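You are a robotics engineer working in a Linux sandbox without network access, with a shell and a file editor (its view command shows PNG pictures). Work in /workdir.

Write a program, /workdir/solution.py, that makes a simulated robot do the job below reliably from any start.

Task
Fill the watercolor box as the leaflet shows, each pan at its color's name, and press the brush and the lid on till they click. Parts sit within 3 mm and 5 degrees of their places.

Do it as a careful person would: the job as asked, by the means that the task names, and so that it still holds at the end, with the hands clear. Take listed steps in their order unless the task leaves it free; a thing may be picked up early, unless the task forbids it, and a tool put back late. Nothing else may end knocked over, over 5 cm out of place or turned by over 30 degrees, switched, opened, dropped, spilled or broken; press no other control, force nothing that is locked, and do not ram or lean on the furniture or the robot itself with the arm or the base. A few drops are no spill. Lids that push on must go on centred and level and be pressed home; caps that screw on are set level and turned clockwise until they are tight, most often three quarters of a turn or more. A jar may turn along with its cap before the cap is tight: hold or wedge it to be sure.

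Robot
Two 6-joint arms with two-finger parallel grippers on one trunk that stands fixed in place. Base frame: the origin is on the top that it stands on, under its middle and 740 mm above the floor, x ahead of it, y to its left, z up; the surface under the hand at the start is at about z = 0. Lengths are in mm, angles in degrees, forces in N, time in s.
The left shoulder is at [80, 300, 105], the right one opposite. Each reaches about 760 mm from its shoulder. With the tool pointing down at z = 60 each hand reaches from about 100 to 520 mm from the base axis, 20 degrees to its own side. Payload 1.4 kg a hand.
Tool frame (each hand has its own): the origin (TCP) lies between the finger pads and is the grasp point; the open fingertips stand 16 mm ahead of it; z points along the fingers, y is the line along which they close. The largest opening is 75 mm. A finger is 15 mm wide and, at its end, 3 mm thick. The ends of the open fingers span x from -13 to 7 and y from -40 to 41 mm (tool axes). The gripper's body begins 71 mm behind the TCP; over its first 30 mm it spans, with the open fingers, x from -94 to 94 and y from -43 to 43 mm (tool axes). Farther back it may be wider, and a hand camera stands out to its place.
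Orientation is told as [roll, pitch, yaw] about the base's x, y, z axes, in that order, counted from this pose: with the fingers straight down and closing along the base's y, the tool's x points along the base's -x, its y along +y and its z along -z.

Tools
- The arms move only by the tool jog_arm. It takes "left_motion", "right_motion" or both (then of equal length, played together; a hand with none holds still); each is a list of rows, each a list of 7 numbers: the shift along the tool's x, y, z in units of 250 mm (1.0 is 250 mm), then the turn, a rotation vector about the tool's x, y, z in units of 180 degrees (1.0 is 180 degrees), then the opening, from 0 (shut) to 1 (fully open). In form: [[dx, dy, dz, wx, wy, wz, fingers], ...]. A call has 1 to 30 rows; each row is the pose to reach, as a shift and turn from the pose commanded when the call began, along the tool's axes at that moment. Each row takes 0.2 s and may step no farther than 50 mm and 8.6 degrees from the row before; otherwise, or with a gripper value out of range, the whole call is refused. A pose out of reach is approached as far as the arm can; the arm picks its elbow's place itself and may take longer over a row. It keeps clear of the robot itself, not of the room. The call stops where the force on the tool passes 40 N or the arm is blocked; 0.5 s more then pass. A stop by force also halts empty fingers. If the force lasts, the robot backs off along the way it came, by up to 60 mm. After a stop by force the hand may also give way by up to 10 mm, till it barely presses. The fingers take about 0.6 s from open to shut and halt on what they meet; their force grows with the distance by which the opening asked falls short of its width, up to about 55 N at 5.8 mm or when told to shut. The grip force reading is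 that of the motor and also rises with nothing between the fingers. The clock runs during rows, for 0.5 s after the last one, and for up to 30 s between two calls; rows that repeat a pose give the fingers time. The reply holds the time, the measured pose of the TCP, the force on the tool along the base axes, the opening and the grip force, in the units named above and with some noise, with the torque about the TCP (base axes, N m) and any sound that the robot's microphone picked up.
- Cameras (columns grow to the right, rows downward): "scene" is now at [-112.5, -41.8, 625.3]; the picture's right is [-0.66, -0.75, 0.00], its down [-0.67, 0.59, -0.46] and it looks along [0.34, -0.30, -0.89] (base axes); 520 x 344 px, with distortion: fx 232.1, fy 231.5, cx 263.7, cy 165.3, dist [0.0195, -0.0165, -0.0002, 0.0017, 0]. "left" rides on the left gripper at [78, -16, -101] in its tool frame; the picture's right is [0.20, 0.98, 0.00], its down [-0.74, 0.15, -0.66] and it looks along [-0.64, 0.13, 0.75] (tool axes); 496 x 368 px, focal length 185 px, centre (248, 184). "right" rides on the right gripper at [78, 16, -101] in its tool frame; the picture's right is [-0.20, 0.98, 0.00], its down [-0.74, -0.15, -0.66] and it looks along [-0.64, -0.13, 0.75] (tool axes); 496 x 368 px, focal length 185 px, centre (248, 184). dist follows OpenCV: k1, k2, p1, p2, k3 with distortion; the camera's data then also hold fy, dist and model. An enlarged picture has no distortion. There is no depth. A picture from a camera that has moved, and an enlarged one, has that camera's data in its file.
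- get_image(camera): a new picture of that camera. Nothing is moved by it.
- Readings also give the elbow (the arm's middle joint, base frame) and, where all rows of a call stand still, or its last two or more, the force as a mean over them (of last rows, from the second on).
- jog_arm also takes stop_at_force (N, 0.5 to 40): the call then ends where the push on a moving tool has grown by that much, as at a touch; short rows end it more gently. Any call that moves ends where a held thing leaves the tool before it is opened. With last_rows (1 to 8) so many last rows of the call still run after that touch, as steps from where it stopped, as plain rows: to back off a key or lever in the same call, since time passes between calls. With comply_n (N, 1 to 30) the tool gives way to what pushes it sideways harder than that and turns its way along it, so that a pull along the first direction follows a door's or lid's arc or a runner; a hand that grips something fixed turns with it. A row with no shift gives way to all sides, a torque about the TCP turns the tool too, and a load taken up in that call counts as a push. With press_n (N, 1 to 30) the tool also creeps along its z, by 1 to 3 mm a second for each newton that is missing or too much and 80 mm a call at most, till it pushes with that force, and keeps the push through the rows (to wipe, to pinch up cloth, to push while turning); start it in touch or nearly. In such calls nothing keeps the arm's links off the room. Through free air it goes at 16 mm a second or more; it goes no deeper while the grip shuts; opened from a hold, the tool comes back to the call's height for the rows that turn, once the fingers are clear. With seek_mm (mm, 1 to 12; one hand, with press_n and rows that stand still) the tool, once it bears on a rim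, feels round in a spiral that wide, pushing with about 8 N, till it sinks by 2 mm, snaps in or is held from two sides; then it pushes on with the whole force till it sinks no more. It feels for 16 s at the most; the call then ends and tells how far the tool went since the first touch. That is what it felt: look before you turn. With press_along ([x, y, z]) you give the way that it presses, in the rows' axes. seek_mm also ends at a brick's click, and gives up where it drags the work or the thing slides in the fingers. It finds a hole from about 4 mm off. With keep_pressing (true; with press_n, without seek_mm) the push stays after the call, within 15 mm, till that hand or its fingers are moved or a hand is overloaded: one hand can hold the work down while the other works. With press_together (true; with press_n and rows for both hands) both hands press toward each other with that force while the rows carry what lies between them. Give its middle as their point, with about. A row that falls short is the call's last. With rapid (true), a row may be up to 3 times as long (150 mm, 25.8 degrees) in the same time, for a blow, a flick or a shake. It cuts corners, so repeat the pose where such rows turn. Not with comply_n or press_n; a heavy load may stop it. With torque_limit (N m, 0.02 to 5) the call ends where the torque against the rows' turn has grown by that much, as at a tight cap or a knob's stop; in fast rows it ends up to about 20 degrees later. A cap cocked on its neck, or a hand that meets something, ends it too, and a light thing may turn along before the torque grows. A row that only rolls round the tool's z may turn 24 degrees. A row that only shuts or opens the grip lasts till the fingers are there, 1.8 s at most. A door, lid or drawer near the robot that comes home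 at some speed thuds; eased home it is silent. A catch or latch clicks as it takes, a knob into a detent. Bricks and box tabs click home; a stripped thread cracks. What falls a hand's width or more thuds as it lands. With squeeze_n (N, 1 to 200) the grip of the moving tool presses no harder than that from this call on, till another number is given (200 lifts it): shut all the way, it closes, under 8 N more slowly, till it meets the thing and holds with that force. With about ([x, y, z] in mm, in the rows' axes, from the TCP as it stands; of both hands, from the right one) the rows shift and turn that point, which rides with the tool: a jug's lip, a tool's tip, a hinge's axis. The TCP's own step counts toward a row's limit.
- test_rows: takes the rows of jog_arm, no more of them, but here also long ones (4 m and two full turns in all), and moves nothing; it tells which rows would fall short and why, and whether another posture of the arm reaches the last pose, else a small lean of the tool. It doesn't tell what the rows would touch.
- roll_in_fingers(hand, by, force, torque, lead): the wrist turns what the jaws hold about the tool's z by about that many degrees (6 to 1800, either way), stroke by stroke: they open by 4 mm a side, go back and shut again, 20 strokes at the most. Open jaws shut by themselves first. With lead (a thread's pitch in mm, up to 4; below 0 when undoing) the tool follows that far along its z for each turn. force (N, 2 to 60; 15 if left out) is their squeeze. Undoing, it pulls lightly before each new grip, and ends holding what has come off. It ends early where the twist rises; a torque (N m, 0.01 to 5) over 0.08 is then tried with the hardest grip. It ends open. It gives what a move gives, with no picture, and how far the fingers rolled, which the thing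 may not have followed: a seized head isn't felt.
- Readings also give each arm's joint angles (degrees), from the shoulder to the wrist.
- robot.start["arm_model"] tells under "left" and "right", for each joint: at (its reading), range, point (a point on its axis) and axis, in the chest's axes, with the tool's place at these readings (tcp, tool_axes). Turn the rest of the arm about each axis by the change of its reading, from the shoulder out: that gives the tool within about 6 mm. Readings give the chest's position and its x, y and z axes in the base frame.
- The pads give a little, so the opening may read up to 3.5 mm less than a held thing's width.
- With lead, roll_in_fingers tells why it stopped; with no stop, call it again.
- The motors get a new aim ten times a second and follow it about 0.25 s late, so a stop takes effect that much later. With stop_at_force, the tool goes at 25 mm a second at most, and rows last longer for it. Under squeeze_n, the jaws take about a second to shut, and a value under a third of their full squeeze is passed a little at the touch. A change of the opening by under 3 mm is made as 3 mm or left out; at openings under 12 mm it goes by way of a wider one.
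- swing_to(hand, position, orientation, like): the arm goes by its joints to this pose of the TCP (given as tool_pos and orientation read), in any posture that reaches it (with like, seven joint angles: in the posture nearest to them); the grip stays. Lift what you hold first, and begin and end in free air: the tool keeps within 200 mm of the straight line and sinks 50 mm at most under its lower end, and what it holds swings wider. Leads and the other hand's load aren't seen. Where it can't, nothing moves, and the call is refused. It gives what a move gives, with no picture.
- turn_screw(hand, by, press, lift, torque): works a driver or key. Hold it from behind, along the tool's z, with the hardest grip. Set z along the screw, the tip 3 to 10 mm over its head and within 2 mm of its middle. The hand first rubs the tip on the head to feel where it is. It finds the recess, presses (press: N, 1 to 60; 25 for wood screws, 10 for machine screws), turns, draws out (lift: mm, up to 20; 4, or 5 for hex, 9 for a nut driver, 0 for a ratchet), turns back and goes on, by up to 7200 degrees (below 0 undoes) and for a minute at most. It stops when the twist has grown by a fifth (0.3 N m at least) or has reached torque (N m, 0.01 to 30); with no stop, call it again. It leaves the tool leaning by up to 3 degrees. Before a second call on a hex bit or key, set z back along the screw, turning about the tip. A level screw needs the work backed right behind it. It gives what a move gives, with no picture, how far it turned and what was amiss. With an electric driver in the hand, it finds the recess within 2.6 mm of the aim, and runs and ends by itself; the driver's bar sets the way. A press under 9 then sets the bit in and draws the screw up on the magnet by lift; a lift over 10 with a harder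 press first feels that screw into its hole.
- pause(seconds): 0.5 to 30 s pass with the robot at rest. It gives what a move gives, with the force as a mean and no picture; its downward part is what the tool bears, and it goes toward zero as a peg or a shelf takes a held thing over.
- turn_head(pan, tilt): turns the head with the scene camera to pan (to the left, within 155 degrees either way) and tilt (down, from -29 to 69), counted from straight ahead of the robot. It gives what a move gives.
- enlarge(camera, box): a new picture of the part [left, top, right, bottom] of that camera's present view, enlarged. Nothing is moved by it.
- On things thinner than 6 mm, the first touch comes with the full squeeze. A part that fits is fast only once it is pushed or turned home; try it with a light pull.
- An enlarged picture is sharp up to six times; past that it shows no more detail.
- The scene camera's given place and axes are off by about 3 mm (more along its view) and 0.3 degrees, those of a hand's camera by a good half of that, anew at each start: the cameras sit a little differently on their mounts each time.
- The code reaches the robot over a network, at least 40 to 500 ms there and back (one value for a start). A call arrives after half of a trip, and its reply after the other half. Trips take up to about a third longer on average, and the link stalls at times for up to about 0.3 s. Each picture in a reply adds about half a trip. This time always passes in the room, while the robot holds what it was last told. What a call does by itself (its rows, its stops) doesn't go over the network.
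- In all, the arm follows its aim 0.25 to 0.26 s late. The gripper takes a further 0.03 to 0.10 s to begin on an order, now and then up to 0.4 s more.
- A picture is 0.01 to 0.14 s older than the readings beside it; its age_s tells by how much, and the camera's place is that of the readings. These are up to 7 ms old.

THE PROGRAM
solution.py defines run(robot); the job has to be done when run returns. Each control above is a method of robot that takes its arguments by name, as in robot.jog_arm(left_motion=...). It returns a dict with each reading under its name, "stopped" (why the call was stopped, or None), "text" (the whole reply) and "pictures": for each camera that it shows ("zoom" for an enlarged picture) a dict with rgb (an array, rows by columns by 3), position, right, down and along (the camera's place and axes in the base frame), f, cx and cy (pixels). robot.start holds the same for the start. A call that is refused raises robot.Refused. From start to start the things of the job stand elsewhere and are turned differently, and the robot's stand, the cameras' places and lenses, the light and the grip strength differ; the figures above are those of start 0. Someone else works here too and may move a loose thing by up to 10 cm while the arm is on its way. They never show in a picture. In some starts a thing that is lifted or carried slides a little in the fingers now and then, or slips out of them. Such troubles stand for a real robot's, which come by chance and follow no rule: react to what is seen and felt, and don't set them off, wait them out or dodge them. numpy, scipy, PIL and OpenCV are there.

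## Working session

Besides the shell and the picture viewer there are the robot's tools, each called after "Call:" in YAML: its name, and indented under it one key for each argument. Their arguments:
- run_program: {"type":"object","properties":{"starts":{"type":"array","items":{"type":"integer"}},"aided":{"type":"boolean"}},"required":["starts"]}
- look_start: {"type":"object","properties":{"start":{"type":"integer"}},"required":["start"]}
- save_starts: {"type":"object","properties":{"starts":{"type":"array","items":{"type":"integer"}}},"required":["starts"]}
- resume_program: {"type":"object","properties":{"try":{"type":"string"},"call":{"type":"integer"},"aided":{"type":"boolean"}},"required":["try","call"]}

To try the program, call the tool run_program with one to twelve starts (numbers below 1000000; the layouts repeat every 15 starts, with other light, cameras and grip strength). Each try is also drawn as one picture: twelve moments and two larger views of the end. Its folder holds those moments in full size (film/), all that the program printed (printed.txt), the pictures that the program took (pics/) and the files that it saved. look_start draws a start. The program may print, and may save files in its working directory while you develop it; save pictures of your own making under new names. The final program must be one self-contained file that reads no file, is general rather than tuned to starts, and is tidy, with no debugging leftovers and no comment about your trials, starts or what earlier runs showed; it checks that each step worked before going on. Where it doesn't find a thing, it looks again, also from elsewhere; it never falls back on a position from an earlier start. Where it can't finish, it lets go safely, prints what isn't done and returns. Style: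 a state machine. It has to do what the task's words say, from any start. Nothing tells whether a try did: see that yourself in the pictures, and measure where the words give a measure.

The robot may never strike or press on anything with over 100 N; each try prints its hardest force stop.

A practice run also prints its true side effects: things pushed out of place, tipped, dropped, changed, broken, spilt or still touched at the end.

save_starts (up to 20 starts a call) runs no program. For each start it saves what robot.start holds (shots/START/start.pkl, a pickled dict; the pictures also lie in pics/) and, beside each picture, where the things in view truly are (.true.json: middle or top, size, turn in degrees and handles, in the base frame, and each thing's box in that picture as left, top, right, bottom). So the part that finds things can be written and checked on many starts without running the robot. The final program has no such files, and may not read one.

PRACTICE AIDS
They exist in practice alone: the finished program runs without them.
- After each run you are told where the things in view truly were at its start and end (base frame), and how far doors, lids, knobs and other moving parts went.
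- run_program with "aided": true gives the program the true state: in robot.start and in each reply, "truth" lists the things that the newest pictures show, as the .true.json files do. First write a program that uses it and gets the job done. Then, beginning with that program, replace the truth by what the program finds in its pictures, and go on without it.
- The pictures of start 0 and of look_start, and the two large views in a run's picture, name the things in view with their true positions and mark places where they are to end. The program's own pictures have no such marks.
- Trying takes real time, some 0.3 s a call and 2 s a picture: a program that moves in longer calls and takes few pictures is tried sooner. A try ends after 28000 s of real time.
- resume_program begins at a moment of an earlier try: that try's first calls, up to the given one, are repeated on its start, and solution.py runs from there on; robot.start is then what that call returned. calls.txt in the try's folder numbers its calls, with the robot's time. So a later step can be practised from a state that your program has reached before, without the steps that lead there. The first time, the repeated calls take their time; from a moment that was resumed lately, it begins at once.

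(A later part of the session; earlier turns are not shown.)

```bash
cd /workdir; cat src/p3_things.py src/p4_outlines.py src/p4b_finding.py
```

```text
# ---------------------------------------------------------------------------------------------
# The things of the job
# ---------------------------------------------------------------------------------------------

DECK, FLOOR = 13.8, 8.2  # heights of the tray's deck and of its pockets' floors
PAN_COLUMNS, PAN_ROW = np.arange(-102.0, 15.0, 29.0), 31.0
BAR_ROWS = {1: 54.5, -1: -61.85}  # where the labels show each colour as a bar
POCKETS = {"pan": (25.2, 37.2), "vial": 21.1, "cup": 39.1, "dish": (45.2, 45.2)}
CLIP_COLUMNS = (-66.0, -6.0)
BRUSH_AXIS = 17.0  # height of the brush's axis on its rest
LID_TOP = 38.0
WARM_ROW = ("yellow", "orange", "red", "pink", "purple")
COOL_ROW = ("blue", "teal", "green", "brown", "black")
COLOURS = WARM_ROW + COOL_ROW


def block(size, at=(0, 0, 0), rounding=0.0):
    """A box (pose, half size, radius of its upright edges) that stands on the point at."""
    return shift(at[0], at[1], at[2] + size[2] / 2), np.array(size) / 2, rounding


BLOCKS = {
    "pan": [block((24, 36, 14))],
    "vial": [block((20, 20, 30), rounding=10)],
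    "cup": [block((38, 38, 28), rounding=19)],
    "dish": [block((44, 44, 18))],
    "brush": [block((150, 10, 10), (0, 0, -5))],
    "rest": [block((88, 26, 4))] + [block((10, 24, 17), (x, 0, 0)) for x in (-34, 34)],
    "lid": [block((261, 141, LID_TOP)), block((70, 14, 22), (0, 0, LID_TOP))],
    "tray": [block((262, 142, DECK))] + [block((8, 16, 28), (x, 0, 0)) for x in CLIP_COLUMNS]
    + [block((4, 14, 25), (x, 0, 0)) for x in (-114.5, 42.5)],
    "leaflet": [(LEAFLET_SHEET @ shift(0, LEAFLET_HEIGHT / 2, -3),
                 np.array([LEAFLET_WIDTH / 2, LEAFLET_HEIGHT / 2, 3]), 0.0),
                block((420, 190, 3), (0, 95, 0)), block((240, 130, 90), (0, 122, 0)),
                block((240, 55, 180), (0, 135, 0))],
}


@dataclass
class Thing:
    name: str
    kind: str
    pose: np.ndarray = None  # where it was last seen, if anywhere
    seat: np.ndarray = None  # its place in the tray's frame
    done: bool = False
    tries: int = 0


def job_parts():
    """The parts in the order of the leaflet's steps."""
    parts = []
    for row, y in ((WARM_ROW, PAN_ROW), (COOL_ROW, -PAN_ROW)):
        # The pans beside the clips go in first, while the fingers have room at their long sides.
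        parts += [Thing(row[i], "pan", seat=shift(PAN_COLUMNS[i], y, FLOOR))
                  for i in (1, 3, 0, 2, 4)]
    return parts + [Thing("vial", "vial", seat=shift(53, 35, FLOOR)),
                    Thing("dish", "dish", seat=shift(96, -30, FLOOR)),
                    Thing("cup", "cup", seat=shift(99, 31, FLOOR)),
                    Thing("brush", "brush", seat=shift(-36, 0, 22)),
                    Thing("lid", "lid", seat=shift(0, 0, FLOOR))]


def twins(kind):
    """The turns after which a thing of this kind looks and serves the same."""
    if kind == "brush":
        return turn(X, np.arange(-60, 61, 15))
    return turn(Z, np.arange(0, 360, {"pan": 180, "lid": 180, "dish": 90}.get(kind, 15)))


@dataclass
class Grip:
    tool: np.ndarray  # the tool's pose in the thing's frame
    width: float
    cost: float


def grips(kind):
    """The ways to hold a thing. The tool leans about its closing line only, to reach far."""
    # The tool's turn, the width there, the fingertips' height and their shifts along the side.
    sides = {
        "pan": [(0, 36, 7.3, (0, 5, -5)), (90, 24, 7.3, (0, 6, -6))],
        "vial": [(0, 20, 8, (0,))],
        "cup": [(0, 38, 12, (0,))],
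        "dish": [(0, 44, 8, (0, 8))],
        "brush": [(yaw, 10, -5, (0, 10, -10)) for yaw in (0, 180)],
        "lid": [(0, 14, LID_TOP + 6, (0, 12))],
    }[kind]
    found = []
    for yaw, width, height, offsets in sides:
        for offset, lean in itertools.product(offsets, (0, 10, -10, 20, -20, 25, 30, -30, 35)):
            tip = shift(-offset, 0, height + 5.5 * np.sin(np.radians(abs(lean))))
            tool = turn(Z, yaw) @ tip @ turn(Y, -lean) @ DOWN @ shift(z=-FINGER_REACH)
            found.append(Grip(tool, width, (lean / 15) ** 2 + abs(offset) / 4))
    return found


def gaps(middles, radii, blocks):
    """The least distance from each ball to any of the blocks (pose, half size, rounding)."""
    least = np.full(middles.shape[:-1], 1e3)
    for pose, half, rounding in blocks:
        over = abs(carry(inverse(pose), middles)) - half
        beside = over[..., :2] + rounding
        beside = (np.linalg.norm(np.maximum(beside, 0), axis=-1)
                  + np.minimum(beside.max(-1), 0) - rounding)
        both = np.stack([beside, over[..., 2]], -1)
        least = np.minimum(least, np.linalg.norm(np.maximum(both, 0), axis=-1)
                           + np.minimum(both.max(-1), 0))
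    return least - radii


def blocks_of(kind, pose):
    return [(pose @ local, half, rounding) for local, half, rounding in BLOCKS[kind]]


# ---------------------------------------------------------------------------------------------
# Outlines: points on the edges of a thing, and how to fit them to a picture
# ---------------------------------------------------------------------------------------------

# The columns of an outline. Seen along ALONG, the brighter side of an edge is its left one. An
# edge shows from where FACING points and BEHIND does not; either may be nil. With a RADIUS, the
# point lies on the axis of a round part whose contour runs that far to its left.
POINT, ALONG, FACING, BEHIND, RADIUS = slice(0, 3), slice(3, 6), slice(6, 9), slice(9, 12), 12


def line(start, end, step, facing=(0, 0, 0), behind=(0, 0, 0), radius=(0, 0)):
    start, end = np.array(start, float), np.array(end, float)
    length = np.linalg.norm(end - start)
    count = max(1, round(length / step))
    shares = (np.arange(count)[:, None] + 0.5) / count
    return np.hstack([start + (end - start) * shares,
                      np.tile(np.r_[(end - start) / length, facing, behind], (count, 1)),
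                      radius[0] + (radius[1] - radius[0]) * shares])


def loop(size, at, step, bright="inside", shows="all"):
    """A level rectangle, or a circle if size is a number; shows: "all", "near" or "far"."""
    if np.ndim(size):
        corners = np.array([(1, 1), (-1, 1), (-1, -1), (1, -1)]) * size / 2
    else:
        angles = np.linspace(0, 2 * np.pi, round(np.pi * size / step), endpoint=False)
        corners = np.c_[np.cos(angles), np.sin(angles)] * size / 2 / np.cos(angles[1] / 2)
    corners = np.c_[corners, np.zeros(len(corners))] + at
    sides = []
    for start, end in zip(corners, np.roll(corners, -1, 0)):
        outward = np.cross(end - start, (0, 0, 1)) / np.linalg.norm(end - start)
        ends = (start, end) if bright == "inside" else (end, start)
        sides.append(line(*ends, step, outward * {"all": 0, "near": 1, "far": -1}[shows]))
    return np.vstack(sides)


def contour(start, end, radius, step, bright="inside"):
    """The two sides of a round part, with its radii at both ends."""
    radius = np.array(radius) * (-1 if bright == "inside" else 1)
    return np.vstack([line(start, end, step, radius=radius),
                      line(end, start, step, radius=radius[::-1])])


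def silhouette(corners, step):
    """The edges that part a dark convex body from what is behind it."""
    hull, edges = ConvexHull(corners), []
    for face, plane, neighbours in zip(hull.simplices, hull.equations, hull.neighbors):
        for i, neighbour in enumerate(neighbours):
            inside, start, end = hull.points[np.roll(face, -i)]
            normal, beyond = plane[:3], hull.equations[neighbour, :3]
            if np.cross(end - start, inside - start) @ normal > 0:
                start, end = end, start
            if normal @ beyond < 0.99:
                edges.append(line(start, end, step, normal, beyond))
    return np.vstack(edges)


def moved(outline, pose):
    outline = outline.copy()
    outline[:, :RADIUS] = (outline[:, :RADIUS].reshape(-1, 4, 3) @ pose[:3, :3].T).reshape(-1, 12)
    outline[:, POINT] += pose[:3, 3]
    return outline


def tray_outline(parts=()):
    """The tray with its labels and pockets, and with the pans that are in it."""
    edges = [loop((262, 142), (0, 0, 7.3), 4.5, "outside", "far"),
             loop((262, 142), (0, 0, 2.3), 4.5, "outside", "near")]
    for side in (1, -1):
        edges.append(loop((145.3, 12.35), (-44.05, side * 58.18, DECK), 3.6))
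        edges += [loop((22.8, 2.53), (x, BAR_ROWS[side], DECK), 4.6, "outside") for x in PAN_COLUMNS]
    for part in parts or job_parts():
        at = part.seat[:2, 3]
        if part.kind in POCKETS and not part.done:
            edges += [loop(POCKETS[part.kind], (*at, DECK), 4.5, "outside"),
                      loop(POCKETS[part.kind], (*at, FLOOR), 6, shows="far")]
        elif part.kind == "pan":
            edges += [loop((24.3, 36.3), (*at, FLOOR + 14), 7, shows="far"),
                      loop((20.8, 32.8), (*at, FLOOR + 14), 7, "outside")]
    return np.vstack(edges)


def finger_outline(width):
    """The fingertips in the tool's frame, as the hand's camera sees them."""
    edges = []
    for side in (1, -1):
        corners = np.array([(-19.1, 0, -0.7), (-5, 0, 15.3), (5.7, 0, 15.3), (5.7, 2.6, 15.3),
                            (6, 5.5, -1.7)])[::side]
        corners[:, 1] = side * (corners[:, 1] + width / 2)
        edges += [line(start, end, 1.3) for start, end in zip(corners, corners[1:])]
    return np.vstack(edges)


def pan_outline(step):
    return np.vstack([loop((24.15, 36.15), (0, 0, 14), step, shows="far"),
                      loop((21, 33), (0, 0, 14.2), step, "outside"),
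                      loop((24.15, 36.15), (0, 0, 12.85), step, shows="near"),
                      loop((24, 36), (0, 0, 6.2), step, "outside", "near")])


def brush_outline():
    """The red handle and the brown bristles, which point along x."""
    edges = [contour((0, 0, start), (0, 0, end), radii, 2.5) for start, end, *radii in (
        (-74, -66, 3.45, 4.5), (-66, -56, 4.5, 5), (-56, 36, 5, 5), (60, 65, 4.2, 4.1))]
    edges += [contour((0, 0, 66), (0, 0, 74), (3.9, 1), 1),
              loop(10, (0, 0, 36.7), 0.8, "outside", "near"),
              loop(8.4, (0, 0, 58.5), 0.8, shows="near")]
    angles = np.radians(np.arange(0, 360, 10))
    butt = silhouette([(radius * np.cos(angle), radius * np.sin(angle), z)
                       for z, radius in ((-75, 3.3), (-66, 4.5)) for angle in angles], 9)
    butt[:, ALONG] *= -1
    return moved(np.vstack(edges + [butt[butt[:, 2] < -74.9]]), turn(Y, 90))


def handle_outline(step):
    profile = ((35.9, LID_TOP - 0.8), (34.3, 56.5), (32.2, 60))
    return silhouette([(end * x, side * 6.8, z) for x, z in profile
                       for end in (1, -1) for side in (1, -1)], step)


OUTLINES = {
    "tray": tray_outline(),
    "pan": pan_outline(1.5),
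    "vial": np.vstack([loop(17, (0, 0, 30), 1.3), loop(17, (0, 0, 22), 1.3, shows="near"),
                       loop(20, (0, 0, 1.5), 1.5, shows="near"),
                       contour((0, 0, 2), (0, 0, 19), (10, 10), 1.5),
                       contour((0, 0, 23), (0, 0, 29), (8.5, 8.5), 1.5)]),
    "cup": np.vstack([loop(38, (0, 0, 28), 2), loop(32.9, (0, 0, 28), 2),
                      loop(38, (0, 0, 1.2), 2, shows="near"),
                      contour((0, 0, 3), (0, 0, 26), (19, 19), 2)]),
    "dish": np.vstack([loop((44, 44), (0, 0, 18), 2), loop(35.9, (0, 0, 18), 2.5),
                       loop((44, 44), (0, 0, 2.1), 2, shows="near")]),
    "brush": brush_outline(),
    "lid": handle_outline(2),
}
LAYERS = {"tray": "white", "pan": "white", "vial": "colour", "cup": "colour", "dish": "colour",
          "brush": "red", "lid": "white"}


def edge_points(outline, eye):
    """Where an outline's points lie as seen from the eye, and which of them face it."""
    rays = outline[:, POINT] - eye[..., None, :]
    rays = rays / np.linalg.norm(rays, axis=-1, keepdims=True)
    points = outline[:, POINT] + np.zeros_like(rays)
    if outline[:, RADIUS].any():
        left = np.cross(outline[:, ALONG], rays)
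        left /= np.linalg.norm(left, axis=-1, keepdims=True) + 1e-9
        points = points + left * outline[:, RADIUS, None]
    facing, behind = (-(rays * outline[:, side]).sum(-1) for side in (FACING, BEHIND))
    shown = np.where(outline[:, BEHIND].any(1), (facing > 0) & (behind <= 0), facing > 0.12)
    return points, shown | ~outline[:, FACING].any(1)


def hidden(eye, points, balls, blocks):
    """Which points lie behind one of the balls (middles, radii) or blocks."""
    rays = points - eye
    covered = np.zeros(len(points), bool)
    if balls is not None:
        middles, radii = balls[0] - eye, balls[1]
        lengths = np.linalg.norm(rays, axis=1, keepdims=True)
        depths = rays / lengths @ middles.T
        covered = (((middles ** 2).sum(1) - depths ** 2 < radii ** 2)
                   & (depths > 0) & (depths < lengths + radii)).any(1)
    for pose, half, _ in blocks:
        start, steps = carry(inverse(pose), eye), rays @ pose[:3, :3] + 1e-9
        walls = np.stack([(-half - 1 - start) / steps, (half + 1 - start) / steps])
        enter, leave = walls.min(0).max(1), walls.max(0).min(1)
        covered |= (enter < leave) & (enter < 1) & (leave > 0)
    return covered


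def edge_offsets(view, layer, pixels, across, reach):
    """How far across (in pixels) the nearest rise of the layer lies, and how strong it is."""
    blur = max(0.7, round(reach / 3) / 2)
    spacing = max(0.5, blur / 1.5)
    steps = np.arange(-np.ceil(reach / spacing) - 2, np.ceil(reach / spacing) + 3) * spacing
    along = np.c_[-across[:, 1], across[:, 0]]
    lines = pixels[:, None] + across[:, None] * steps[:, None]
    profile = sum(sample(view.layer(layer, blur), lines + along[:, None] * aside)
                  for aside in (-1.2, 0, 1.2)) / 3
    rises = rise(layer, profile[:, 2:] - profile[:, :-2])
    before, here, after = rises[:, :-2], rises[:, 1:-1], rises[:, 2:]
    peaks = np.where((here > before) & (here >= after) & (here > 0.1), here, 0)
    best = np.arange(len(pixels)), (peaks * np.exp(-(steps[2:-2] / reach) ** 2)).argmax(1)
    bend = np.minimum(before[best] - 2 * here[best] + after[best], -1e-6)
    offsets = steps[2:-2][best[1]] + spacing * (before[best] - after[best]) / bend / 2
    return np.where(peaks[best] > 0, offsets, 0), np.minimum(peaks[best], 1)


@dataclass
class Fit:
    pose: np.ndarray
    share: float  # of the edges in sight, how many were found in their place
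    count: int  # how many were in sight
    spread: np.ndarray  # the pose's standard deviations


def fit_outline(views, outline, guess, spread, reach, cover=(None, ()), layer="white"):
    """The pose near the guess at which the outline lies on the pictures' edges.

    spread is the doubt in the guess, in the thing's own axes; reach is how far off, in mm, its
    edges may show; cover holds the balls and blocks that may stand in the way.
    """
    pose, prior = guess, np.diag(1 / np.array(spread, float) ** 2)
    eye = views[0].camera[:3, 3]
    for i, span in enumerate(np.geomspace(max(reach, 0.7), 0.7, 3 + int(reach ** 0.6))):
        points, shown = edge_points(outline, carry(inverse(pose), eye))
        if i % 3 == 0:
            free = ~hidden(eye, carry(pose, points), *cover)
        table = []
        for view in views:
            local = inverse(view.camera) @ pose
            seen = carry(local, points)
            use = shown & free & view.holds(view.pixels(seen), 3) & (seen[:, 2] > 30)
            if not use.any():
                continue
            seen, pixels = seen[use], view.pixels(seen[use])
            along = view.pixels(seen + outline[use, ALONG] @ local[:3, :3].T * 0.1) - pixels
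            across = np.c_[along[:, 1], -along[:, 0]] / np.hypot(*along.T)[:, None]
            scales = view.focal / seen[:, 2]
            window = max(span * np.median(scales), 1.5)
            offsets, strengths = edge_offsets(view, layer, pixels, across, window)
            slopes = np.c_[across, -(across * seen[:, :2]).sum(1) / seen[:, 2]] @ local[:3, :3]
            table.append(np.c_[slopes, np.radians(np.cross(points[use], slopes)), offsets / scales,
                               strengths, window / scales, np.maximum(0.7 / scales, 0.35)])
        if not table:
            return Fit(guess, 0.0, 0, np.array(spread, float))
        table = np.vstack(table)
        slopes, (offsets, strengths, windows, leeway) = table[:, :6], table[:, 6:].T
        motion, moved = np.zeros(6), motion_of(inverse(guess) @ pose)
        for tightness in (1, 0.6, 0.4, 0.3, 0.3):
            misses = (offsets - slopes @ motion) / (tightness * windows)
            weights = strengths / (1 + misses ** 2) ** 2 / (0.4 * windows) ** 2
            knowledge = slopes.T @ (slopes * weights[:, None]) + prior
            motion = np.linalg.solve(knowledge, slopes.T @ (weights * offsets) - prior @ moved)
        pose = pose @ nudge(motion)
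    found = (abs(offsets - slopes @ motion) < leeway) & (strengths > 0.15)
    return Fit(pose, float(found.mean()), len(found), np.sqrt(np.diag(inverse(knowledge))))


def outline_contrast(view, outline, poses, blur, layer="white"):
    """For each of these poses of a thing, how well its edges show in the picture."""
    contrasts, image = [], view.layer(layer, blur)
    for part in np.array_split(poses, 1 + len(poses) * len(outline) // 100000):
        local = inverse(view.camera) @ part
        eyes = -(local[:, None, :3, 3] @ local[:, :3, :3])[:, 0]
        points, shown = edge_points(outline, eyes)
        pixels = view.pixels(carry(local, points))
        along = view.pixels(carry(local, points + outline[:, ALONG])) - pixels
        across = along[..., ::-1] * (1, -1) / (np.linalg.norm(along, axis=-1)[..., None] + 1e-9)
        rises = rise(layer, sample(image, pixels + 1.2 * blur * across)
                     - sample(image, pixels - 1.2 * blur * across))
        rises = np.tanh(rises) * shown * view.holds(pixels)
        contrasts.append(rises.sum(1) / shown.sum(1))
    return np.concatenate(contrasts)
# ---------------------------------------------------------------------------------------------
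# Finding things on the table
# ---------------------------------------------------------------------------------------------

@dataclass
class Search:
    """How to search for a kind of thing."""
    sketch: np.ndarray  # a few edges that show even in a blurred picture
    layer: str
    spot: tuple  # a point of it that stands out from the table
    step: float
    yaws: np.ndarray
    count: int = 6  # how many of the likeliest places to look into


SEARCHES = {
    "tray": Search(np.vstack([loop((262, 142), (0, 0, 6), 22, "outside")] + [
        loop((145, 12), (-44, y, DECK), 18) for y in (58, -58)]),
        "white", (30, 0, DECK), 9, np.arange(0, 360, 6)),
    "pan": Search(loop((22.5, 34.5), (0, 0, 14), 6), "colour", (0, 0, 14), 3.5,
                  np.arange(0, 180, 15), 40),
    "vial": Search(OUTLINES["vial"][::3], "colour", (0, 0, 22), 3, (0,), 25),
    "cup": Search(OUTLINES["cup"][::3], "colour", (0, 0, 24), 2.5, (0,), 25),
    "dish": Search(loop((44, 44), (0, 0, 18), 7), "white", (0, 0, 18), 4, np.arange(0, 90, 10), 10),
    "brush": Search(contour((-70, 0, 0), (36, 0, 0), (5, 5), 9), "red", (-17, 0, 0), 4,
                    np.arange(0, 180, 6), 12),
    "lid": Search(handle_outline(9), "white", (0, 0, 50), 5, np.arange(0, 180, 12), 10),
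}


def standing_out(view, free):
    """Where a picture differs from the bare table around it."""
    roots = view.layer("colour", 0.8)
    small = cv2.resize(view.rgb, None, fx=0.25, fy=0.25, interpolation=cv2.INTER_AREA)
    around = np.sqrt(cv2.resize(cv2.medianBlur(small, 21), tuple(view.size)) + np.float32(5))
    return cv2.GaussianBlur(np.minimum(abs(roots - around).max(2), 1.5), (0, 0), 4) * free


def likely_poses(view, salient, kind, z):
    """The level poses at height z at which the picture looks most like such a thing."""
    search = SEARCHES[kind]
    spots = grid(np.arange(-80, 930, search.step), np.arange(-950, 950, search.step),
                 (z + search.spot[2],))
    pixels = view.show(spots)
    spots = spots[view.holds(pixels) & (sample(salient, pixels) > 0.3)]
    blur = np.clip(0.5 * search.step * view.focal / 650, 1, 5).round(1)
    poses = flat(spots[:, :1], spots[:, 1:2], np.array(search.yaws), z)
    poses = poses.reshape(-1, 4, 4) @ shift(-search.spot[0], -search.spot[1])
    contrasts, best = outline_contrast(view, search.sketch, poses, blur, search.layer), []
    while len(best) < search.count and contrasts.max(initial=0) > 0:
        best.append(poses[contrasts.argmax()])
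        contrasts[np.hypot(*(poses - best[-1])[:, :2, 3].T) < 5 * search.step] = 0
    return best
```

```bash
cd /workdir; cat src/p5_arm.py src/p6_planner.py
```

```text
# ---------------------------------------------------------------------------------------------
# The arms
# ---------------------------------------------------------------------------------------------

class Trouble(Exception):
    """A step did not work."""


# The doubt in an arm's errors: its base's shift and tilt, its joints' offsets, and how far they
# give for each N m of weight.
ERROR_SPREADS = np.array([8, 8, 6, 1, 1.3] + [1.5, 1.5, 1.5, 2.5, 2, 3] + [0.1, 0.2, 0.6, 1.2])
LINK_MASSES = ((1.2, (0, 0, 132)), (1.0, (-55, 0, 125)), (0.45, (0, 0, 55)), (0.4, (0, 0, 10)),
               (0.6, (8, 0, 80)))


def weight_torques(hand, joints):
    """The torques that the arm's own weight puts on the second to the fifth joint."""
    frames = joint_frames(hand, joints)
    torques, mass, moment = [], 0.0, 0.0
    for i in range(5, 0, -1):
        link_mass, middle = LINK_MASSES[i - 1]
        mass += link_mass
        moment = moment + link_mass * (frames[i] @ (*middle, 1))
        lever, axis = moment - mass * frames[i][..., 3], frames[i][..., JOINT_AXES[i]]
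        torques.append((lever[..., 0] * axis[..., 1] - lever[..., 1] * axis[..., 0]) * 0.00981)
    return np.stack(torques[:0:-1], -1)


class Arm:
    """An arm with a model of how far its readings are off. Poses are true, postures are read."""

    def __init__(self, robot, hand):
        self.robot, self.hand = robot, hand
        self.errors, self.knowledge = np.zeros(len(ERROR_SPREADS)), np.diag(ERROR_SPREADS ** -2)
        self.looks = 0
        self.opening = OPENING  # as last asked for
        self.note(robot.start)
        self.told_mount = inverse(self.read_pose) @ View.of(robot.start["pictures"][hand]).camera
        self.mount = self.told_mount

    def find_fingertips(self, view):
        """Correct the camera's mount by where the fingertips show in one of its pictures."""
        view.camera = self.mount
        fit = fit_outline([view], finger_outline(self.width), np.eye(4), [2] * 3 + [0.01] * 3, 4)
        if fit.share > 0.75:
            self.mount = inverse(fit.pose) @ self.mount
        return fit.share > 0.75

    def note(self, reply):
        turned = Rotation.from_euler("xyz", reply[self.hand + "_orientation"], degrees=True)
        self.read_pose = nudge([*reply[self.hand + "_tool_pos"], *turned.as_rotvec(True)]) @ DOWN
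        self.joints = joints_for(self.hand, self.read_pose)
        self.width = float(reply[self.hand + "_width"])
        self.force = np.array(reply[self.hand + "_ft_force"], float)

    def slips(self, joints, errors):
        """The true place of the base, and by how much the joints differ from their readings."""
        base = arm_base(self.hand)
        offsets = errors[5:11] + np.zeros(np.shape(joints))
        offsets[..., 1:5] += errors[11:] * weight_torques(self.hand, joints)
        return base @ nudge([*errors[:5], 0]) @ inverse(base), offsets

    def frames(self, joints, errors=None):
        base, offsets = self.slips(joints, self.errors if errors is None else errors)
        return [base @ frame for frame in joint_frames(self.hand, joints + offsets)]

    @property
    def pose(self):
        return self.frames(self.joints)[-1]

    def balls(self):
        return body_balls(self.frames(self.joints), hand_balls(self.hand, round(self.width)))

    def posture_for(self, pose):
        base, _ = self.slips(self.joints, self.errors)
        true = joints_for(self.hand, inverse(base) @ pose)
        return true - self.slips(true - self.errors[5:11], self.errors)[1]

    def learn(self, seen, expected, spread):
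        """Improve the model from a thing that seems to be at seen and is known to be at expected.

        Returns where the thing seems to be by the new model.
        """
        held = inverse(self.pose) @ seen
        root = np.linalg.cholesky(self.knowledge).T

        def misfit(errors):
            off = motion_of(inverse(expected) @ self.frames(self.joints, errors)[-1] @ held)
            return np.r_[off / spread, root @ (errors - self.errors)]

        found = least_squares(misfit, self.errors, method="lm")
        self.errors, self.knowledge = found.x, found.jac.T @ found.jac
        self.looks += 1
        return self.pose @ held

    def look(self, point=None, zoom=1.0):
        """A picture of the hand camera; with a zoom, of the part around a point."""
        if zoom == 1:
            picture = self.robot.get_image(camera=self.hand)["pictures"][self.hand]
        else:
            whole = View.of(self.robot.start["pictures"][self.hand])
            whole.camera, half = self.pose @ self.mount, whole.size / zoom / 2
            middle = np.clip(whole.show(point), half, whole.size - half)
            box = [int(round(edge)) for edge in (*(middle - half), *(middle + half))]
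            picture = self.robot.enlarge(camera=self.hand, box=box)["pictures"]["zoom"]
        view = View.of(picture)
        self.read_pose = view.camera @ inverse(self.told_mount)
        self.joints = joints_for(self.hand, self.read_pose)
        view.camera = self.pose @ self.mount
        return view

    def play(self, poses, opening=None, **options):
        """Send one row for each of these read poses. Returns the last reply."""
        self.opening = self.opening if opening is None else float(np.clip(opening, 0, OPENING))
        start = self.read_pose
        for first in range(0, len(poses), 20):
            part = poses[first:first + 20]
            rows = [[*(motion_of(inverse(start) @ pose) / ((250,) * 3 + (180,) * 3)).tolist(),
                     self.opening / OPENING] for pose in part]
            reply = self.robot.jog_arm(**{self.hand + "_motion": rows}, **options)
            self.note(reply)
            if reply["stopped"]:
                break
            start = part[-1]
        return reply

    def follow(self, postures, opening=None):
        reply = self.play(tool_pose(self.hand, postures), opening)
        if reply["stopped"]:
            raise Trouble(f"the {self.hand} arm was stopped: {reply['stopped']}")

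    def trace(self, poses, opening=None, **options):
        """Go through these poses, one for each row."""
        postures = self.posture_for(np.array(poses))
        if joint_room(postures).min() < -1:
            raise Trouble(f"the {self.hand} arm does not reach there")
        return self.play(tool_pose(self.hand, postures), opening, **options)

    def slide(self, *poses, step=12.0, opening=None):
        """Go through poses nearby, on straight lines."""
        rows = []
        for start, end in zip((self.pose, *poses), poses):
            rows += between(start, end, step)
        return self.trace(rows, opening)

    def set_fingers(self, opening, **options):
        return self.play([self.read_pose], opening, **options)


def between(start, end, step):
    """Poses on the straight way from start to end, without the first."""
    motion = motion_of(inverse(start) @ end)
    count = int(max(np.linalg.norm(motion[:3]) / step, np.linalg.norm(motion[3:]) / 4)) + 1
    return [start @ nudge(motion * (i + 1) / count) for i in range(count)]


def spaced(hand, postures):
    """Postures on the way through the given ones, near enough to each other to be rows."""
    steps = []
    for start, end in zip(postures, postures[1:]):
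        fine = tool_pose(hand, np.linspace(start, end, 21))
        moves = [motion_of(inverse(a) @ b) for a, b in zip(fine, fine[1:])]
        fastest = np.linalg.norm(np.reshape(moves, (20, 2, 3)), axis=-1).max(0) * 20
        count = int(max(fastest[0] / 35, fastest[1] / 7.5, abs(end - start).max() / 7.5)) + 1
        steps.append(np.linspace(start, end, count + 1)[1:])
    return np.vstack(steps)

# ---------------------------------------------------------------------------------------------
# Room to move
# ---------------------------------------------------------------------------------------------

TUCKED = np.array([0.0, -25.0, 110.0, 84.0, 0.0, 0.0])  # the hand high and near the arm's base
PARKED = np.array([0.0, -40.0, 90.0, 84.0, 0.0, 0.0])  # folded up over the base


@dataclass
class Room:
    """What one arm has to keep clear of, besides the table."""
    arm: Arm
    blocks: list
    balls: tuple

    def left_at(self, postures, tool_balls, margin=0.0):
        """The room that is left at each posture; below zero where it is out of reach or tight.

        The fingers need no more than the margin; the bulky parts need some more.
        """
        postures = np.asarray(postures)
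        left = np.full(postures.shape[:-1], -100.0)
        reached = joint_room(postures) > 2.5
        if reached.any():
            middles, radii = body_balls(self.arm.frames(postures[reached]), tool_balls)
            middles, radii = middles[:, 2:], radii[2:]
            least = np.minimum(gaps(middles, radii, self.blocks), middles[..., 2] - radii)
            bulky = radii > 9
            others = cdist(middles[:, bulky].reshape(-1, 3), self.balls[0]) - self.balls[1]
            others = others.min(1).reshape(len(middles), -1) - radii[bulky] - 10
            left[reached] = np.minimum((least - np.where(bulky, 6, 0)).min(1), others.min(1))
        return left - margin

    def route(self, goal, tool_balls, margin=12.0):
        """The postures of a free way from where the arm is to the goal, or None."""
        arm, start = self.arm, self.arm.joints
        ends = self.left_at([start, goal], tool_balls)
        if ends[1] < 0:
            return None

        def raised(posture, height):
            return arm.posture_for(shift(z=height) @ arm.frames(posture)[-1])

        def tucked(posture, share):
            goal = np.r_[posture[0], TUCKED[1:5], posture[5]]
            return posture + (goal - posture) * share

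        ways = [[]] + [[raised(start, h), raised(goal, h)] for h in (20, 45, 80)]
        for share, height in itertools.product((0.3, 0.6, 1), (0, 30)):
            first, last = raised(start, height), raised(goal, height)
            ways += [[first, tucked(first, share), tucked(last, share), last]]
            ways += [[first, tucked((first + last) / 2, share), last]]
        for way in ways:
            if all(joint_room(posture) > 0 for posture in way):
                steps = spaced(arm.hand, [start, *way, goal])
                fine = np.linspace(np.vstack([start, steps[:-1]]), steps, 3, endpoint=False)
                if self.left_at(fine, tool_balls).min() >= min(margin, ends.min() - 1):
                    return steps
        return None


def approach(tool, kind):
    """The poses on the way to a tool pose: clear of the neighbours, and straight over it."""
    over = shift(z=38 if kind == "lid" else 18) @ tool
    return over @ shift(z=-22), over


def load_balls(kind, held):
    """Balls that cover a thing whose pose in the tool's frame is held."""
    pose, half, _ = BLOCKS[kind][0]
    axes = [np.linspace(4 - h, h - 4, 2 + int(h / 12)) for h in half]
    middles = carry(held @ pose, grid(*axes))
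    return np.c_[middles, np.full(len(middles), 4.0)]


def strain(postures):
    """A cost for postures near a joint's limit or with the arm stretched."""
    return (np.maximum(12 - joint_room(postures), 0) / 6) ** 2 + abs(postures[..., 4]) / 30


def grip_costs(room, kind, pose, play, margin):
    """For each grip and each twin of a thing at this pose: the cost of getting the hand there."""
    options, turns = grips(kind), twins(kind)
    costs = np.full((len(options), len(turns)), np.inf)
    for width in {grip.width for grip in options}:
        chosen = [i for i, grip in enumerate(options) if grip.width == width]
        tools = pose @ turns @ np.array([options[i].tool for i in chosen])[:, None]
        balls = hand_balls(room.arm.hand, width + play)
        postures = room.arm.posture_for(np.stack([tools, *approach(tools, kind)]))
        postures[:, joint_room(postures).min(0) <= 2.5] = np.nan
        left = room.left_at(postures, balls, margin).min(0)
        cost = strain(postures).max(0) + np.maximum(4 - left, 0) / 2
        costs[chosen] = np.where(left > 0, cost, np.inf)
    return costs


def vantages(room, point, distance, rolls=(0, 40, -40, 80, -80)):
    """Postures from which the hand's camera sees a point, the easiest first."""
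    arm = room.arm
    outward = np.degrees(np.arctan2(*(point[:2] - arm_base(arm.hand)[:2, 3])[::-1]))
    options = grid(rolls, (0, 15, 30, 45, 60), distance * np.array([1, 1.3, 1.7, 2.2]))
    tools = np.array([flat(*point[:2], outward, point[2]) @ turn(Y, -lean) @ turn(Z, roll) @ DOWN
                      @ shift(-30, 0, -far) for roll, lean, far in options])
    postures = arm.posture_for(tools)
    free = room.left_at(postures, hand_balls(arm.hand, OPENING), 25) > 0
    costs = (strain(postures) + abs(options[:, 0] - rolls[0]) / 40 + options[:, 1] / 15
             + 3 * options[:, 2] / distance)
    return [postures[i] for i in np.argsort(costs) if free[i]]


def corner_first(kind, heading, rise=3.5, back=2.2, dip=2.4, push=4.0):
    """The poses, in its seat's frame, that take a part into its pocket in spite of some mm of error.

    The part dips one corner into the pocket, is pushed against the walls there and comes level.
    """
    half, rounding = BLOCKS[kind][0][1:]
    way = np.array([np.cos(np.radians(heading)), np.sin(np.radians(heading)), 0])
    if rounding:
        corner, slopes = shift(*way * rounding), way * rise / (rounding + 7)
    else:
        way = np.sign(way)
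        corner, slopes = shift(*way * half), way * rise / half / 2
    axis, depth = np.degrees(np.cross((0, 0, 1), slopes)), DECK - FLOOR
    # At each stage: the share of the tilt, the shift toward the corner, the height, the rows.
    stages = [(1, -back, depth + 2.5, 1), (1, -back, depth - dip, 2), (1, -back, depth - dip, 1),
              (1, push, depth - dip, 4), (0, push, 0.5, 4), (0, 0, -2, 3)]
    steps = [np.array(stages[0][:3])]
    for *stage, rows in stages[1:]:
        steps += list(np.linspace(steps[-1], stage, rows + 1)[1:])
    return np.array([shift(*(way * along)[:2], height) @ corner @ nudge([0, 0, 0, *axis * tilt])
                     @ inverse(corner) for tilt, along, height in steps])
```

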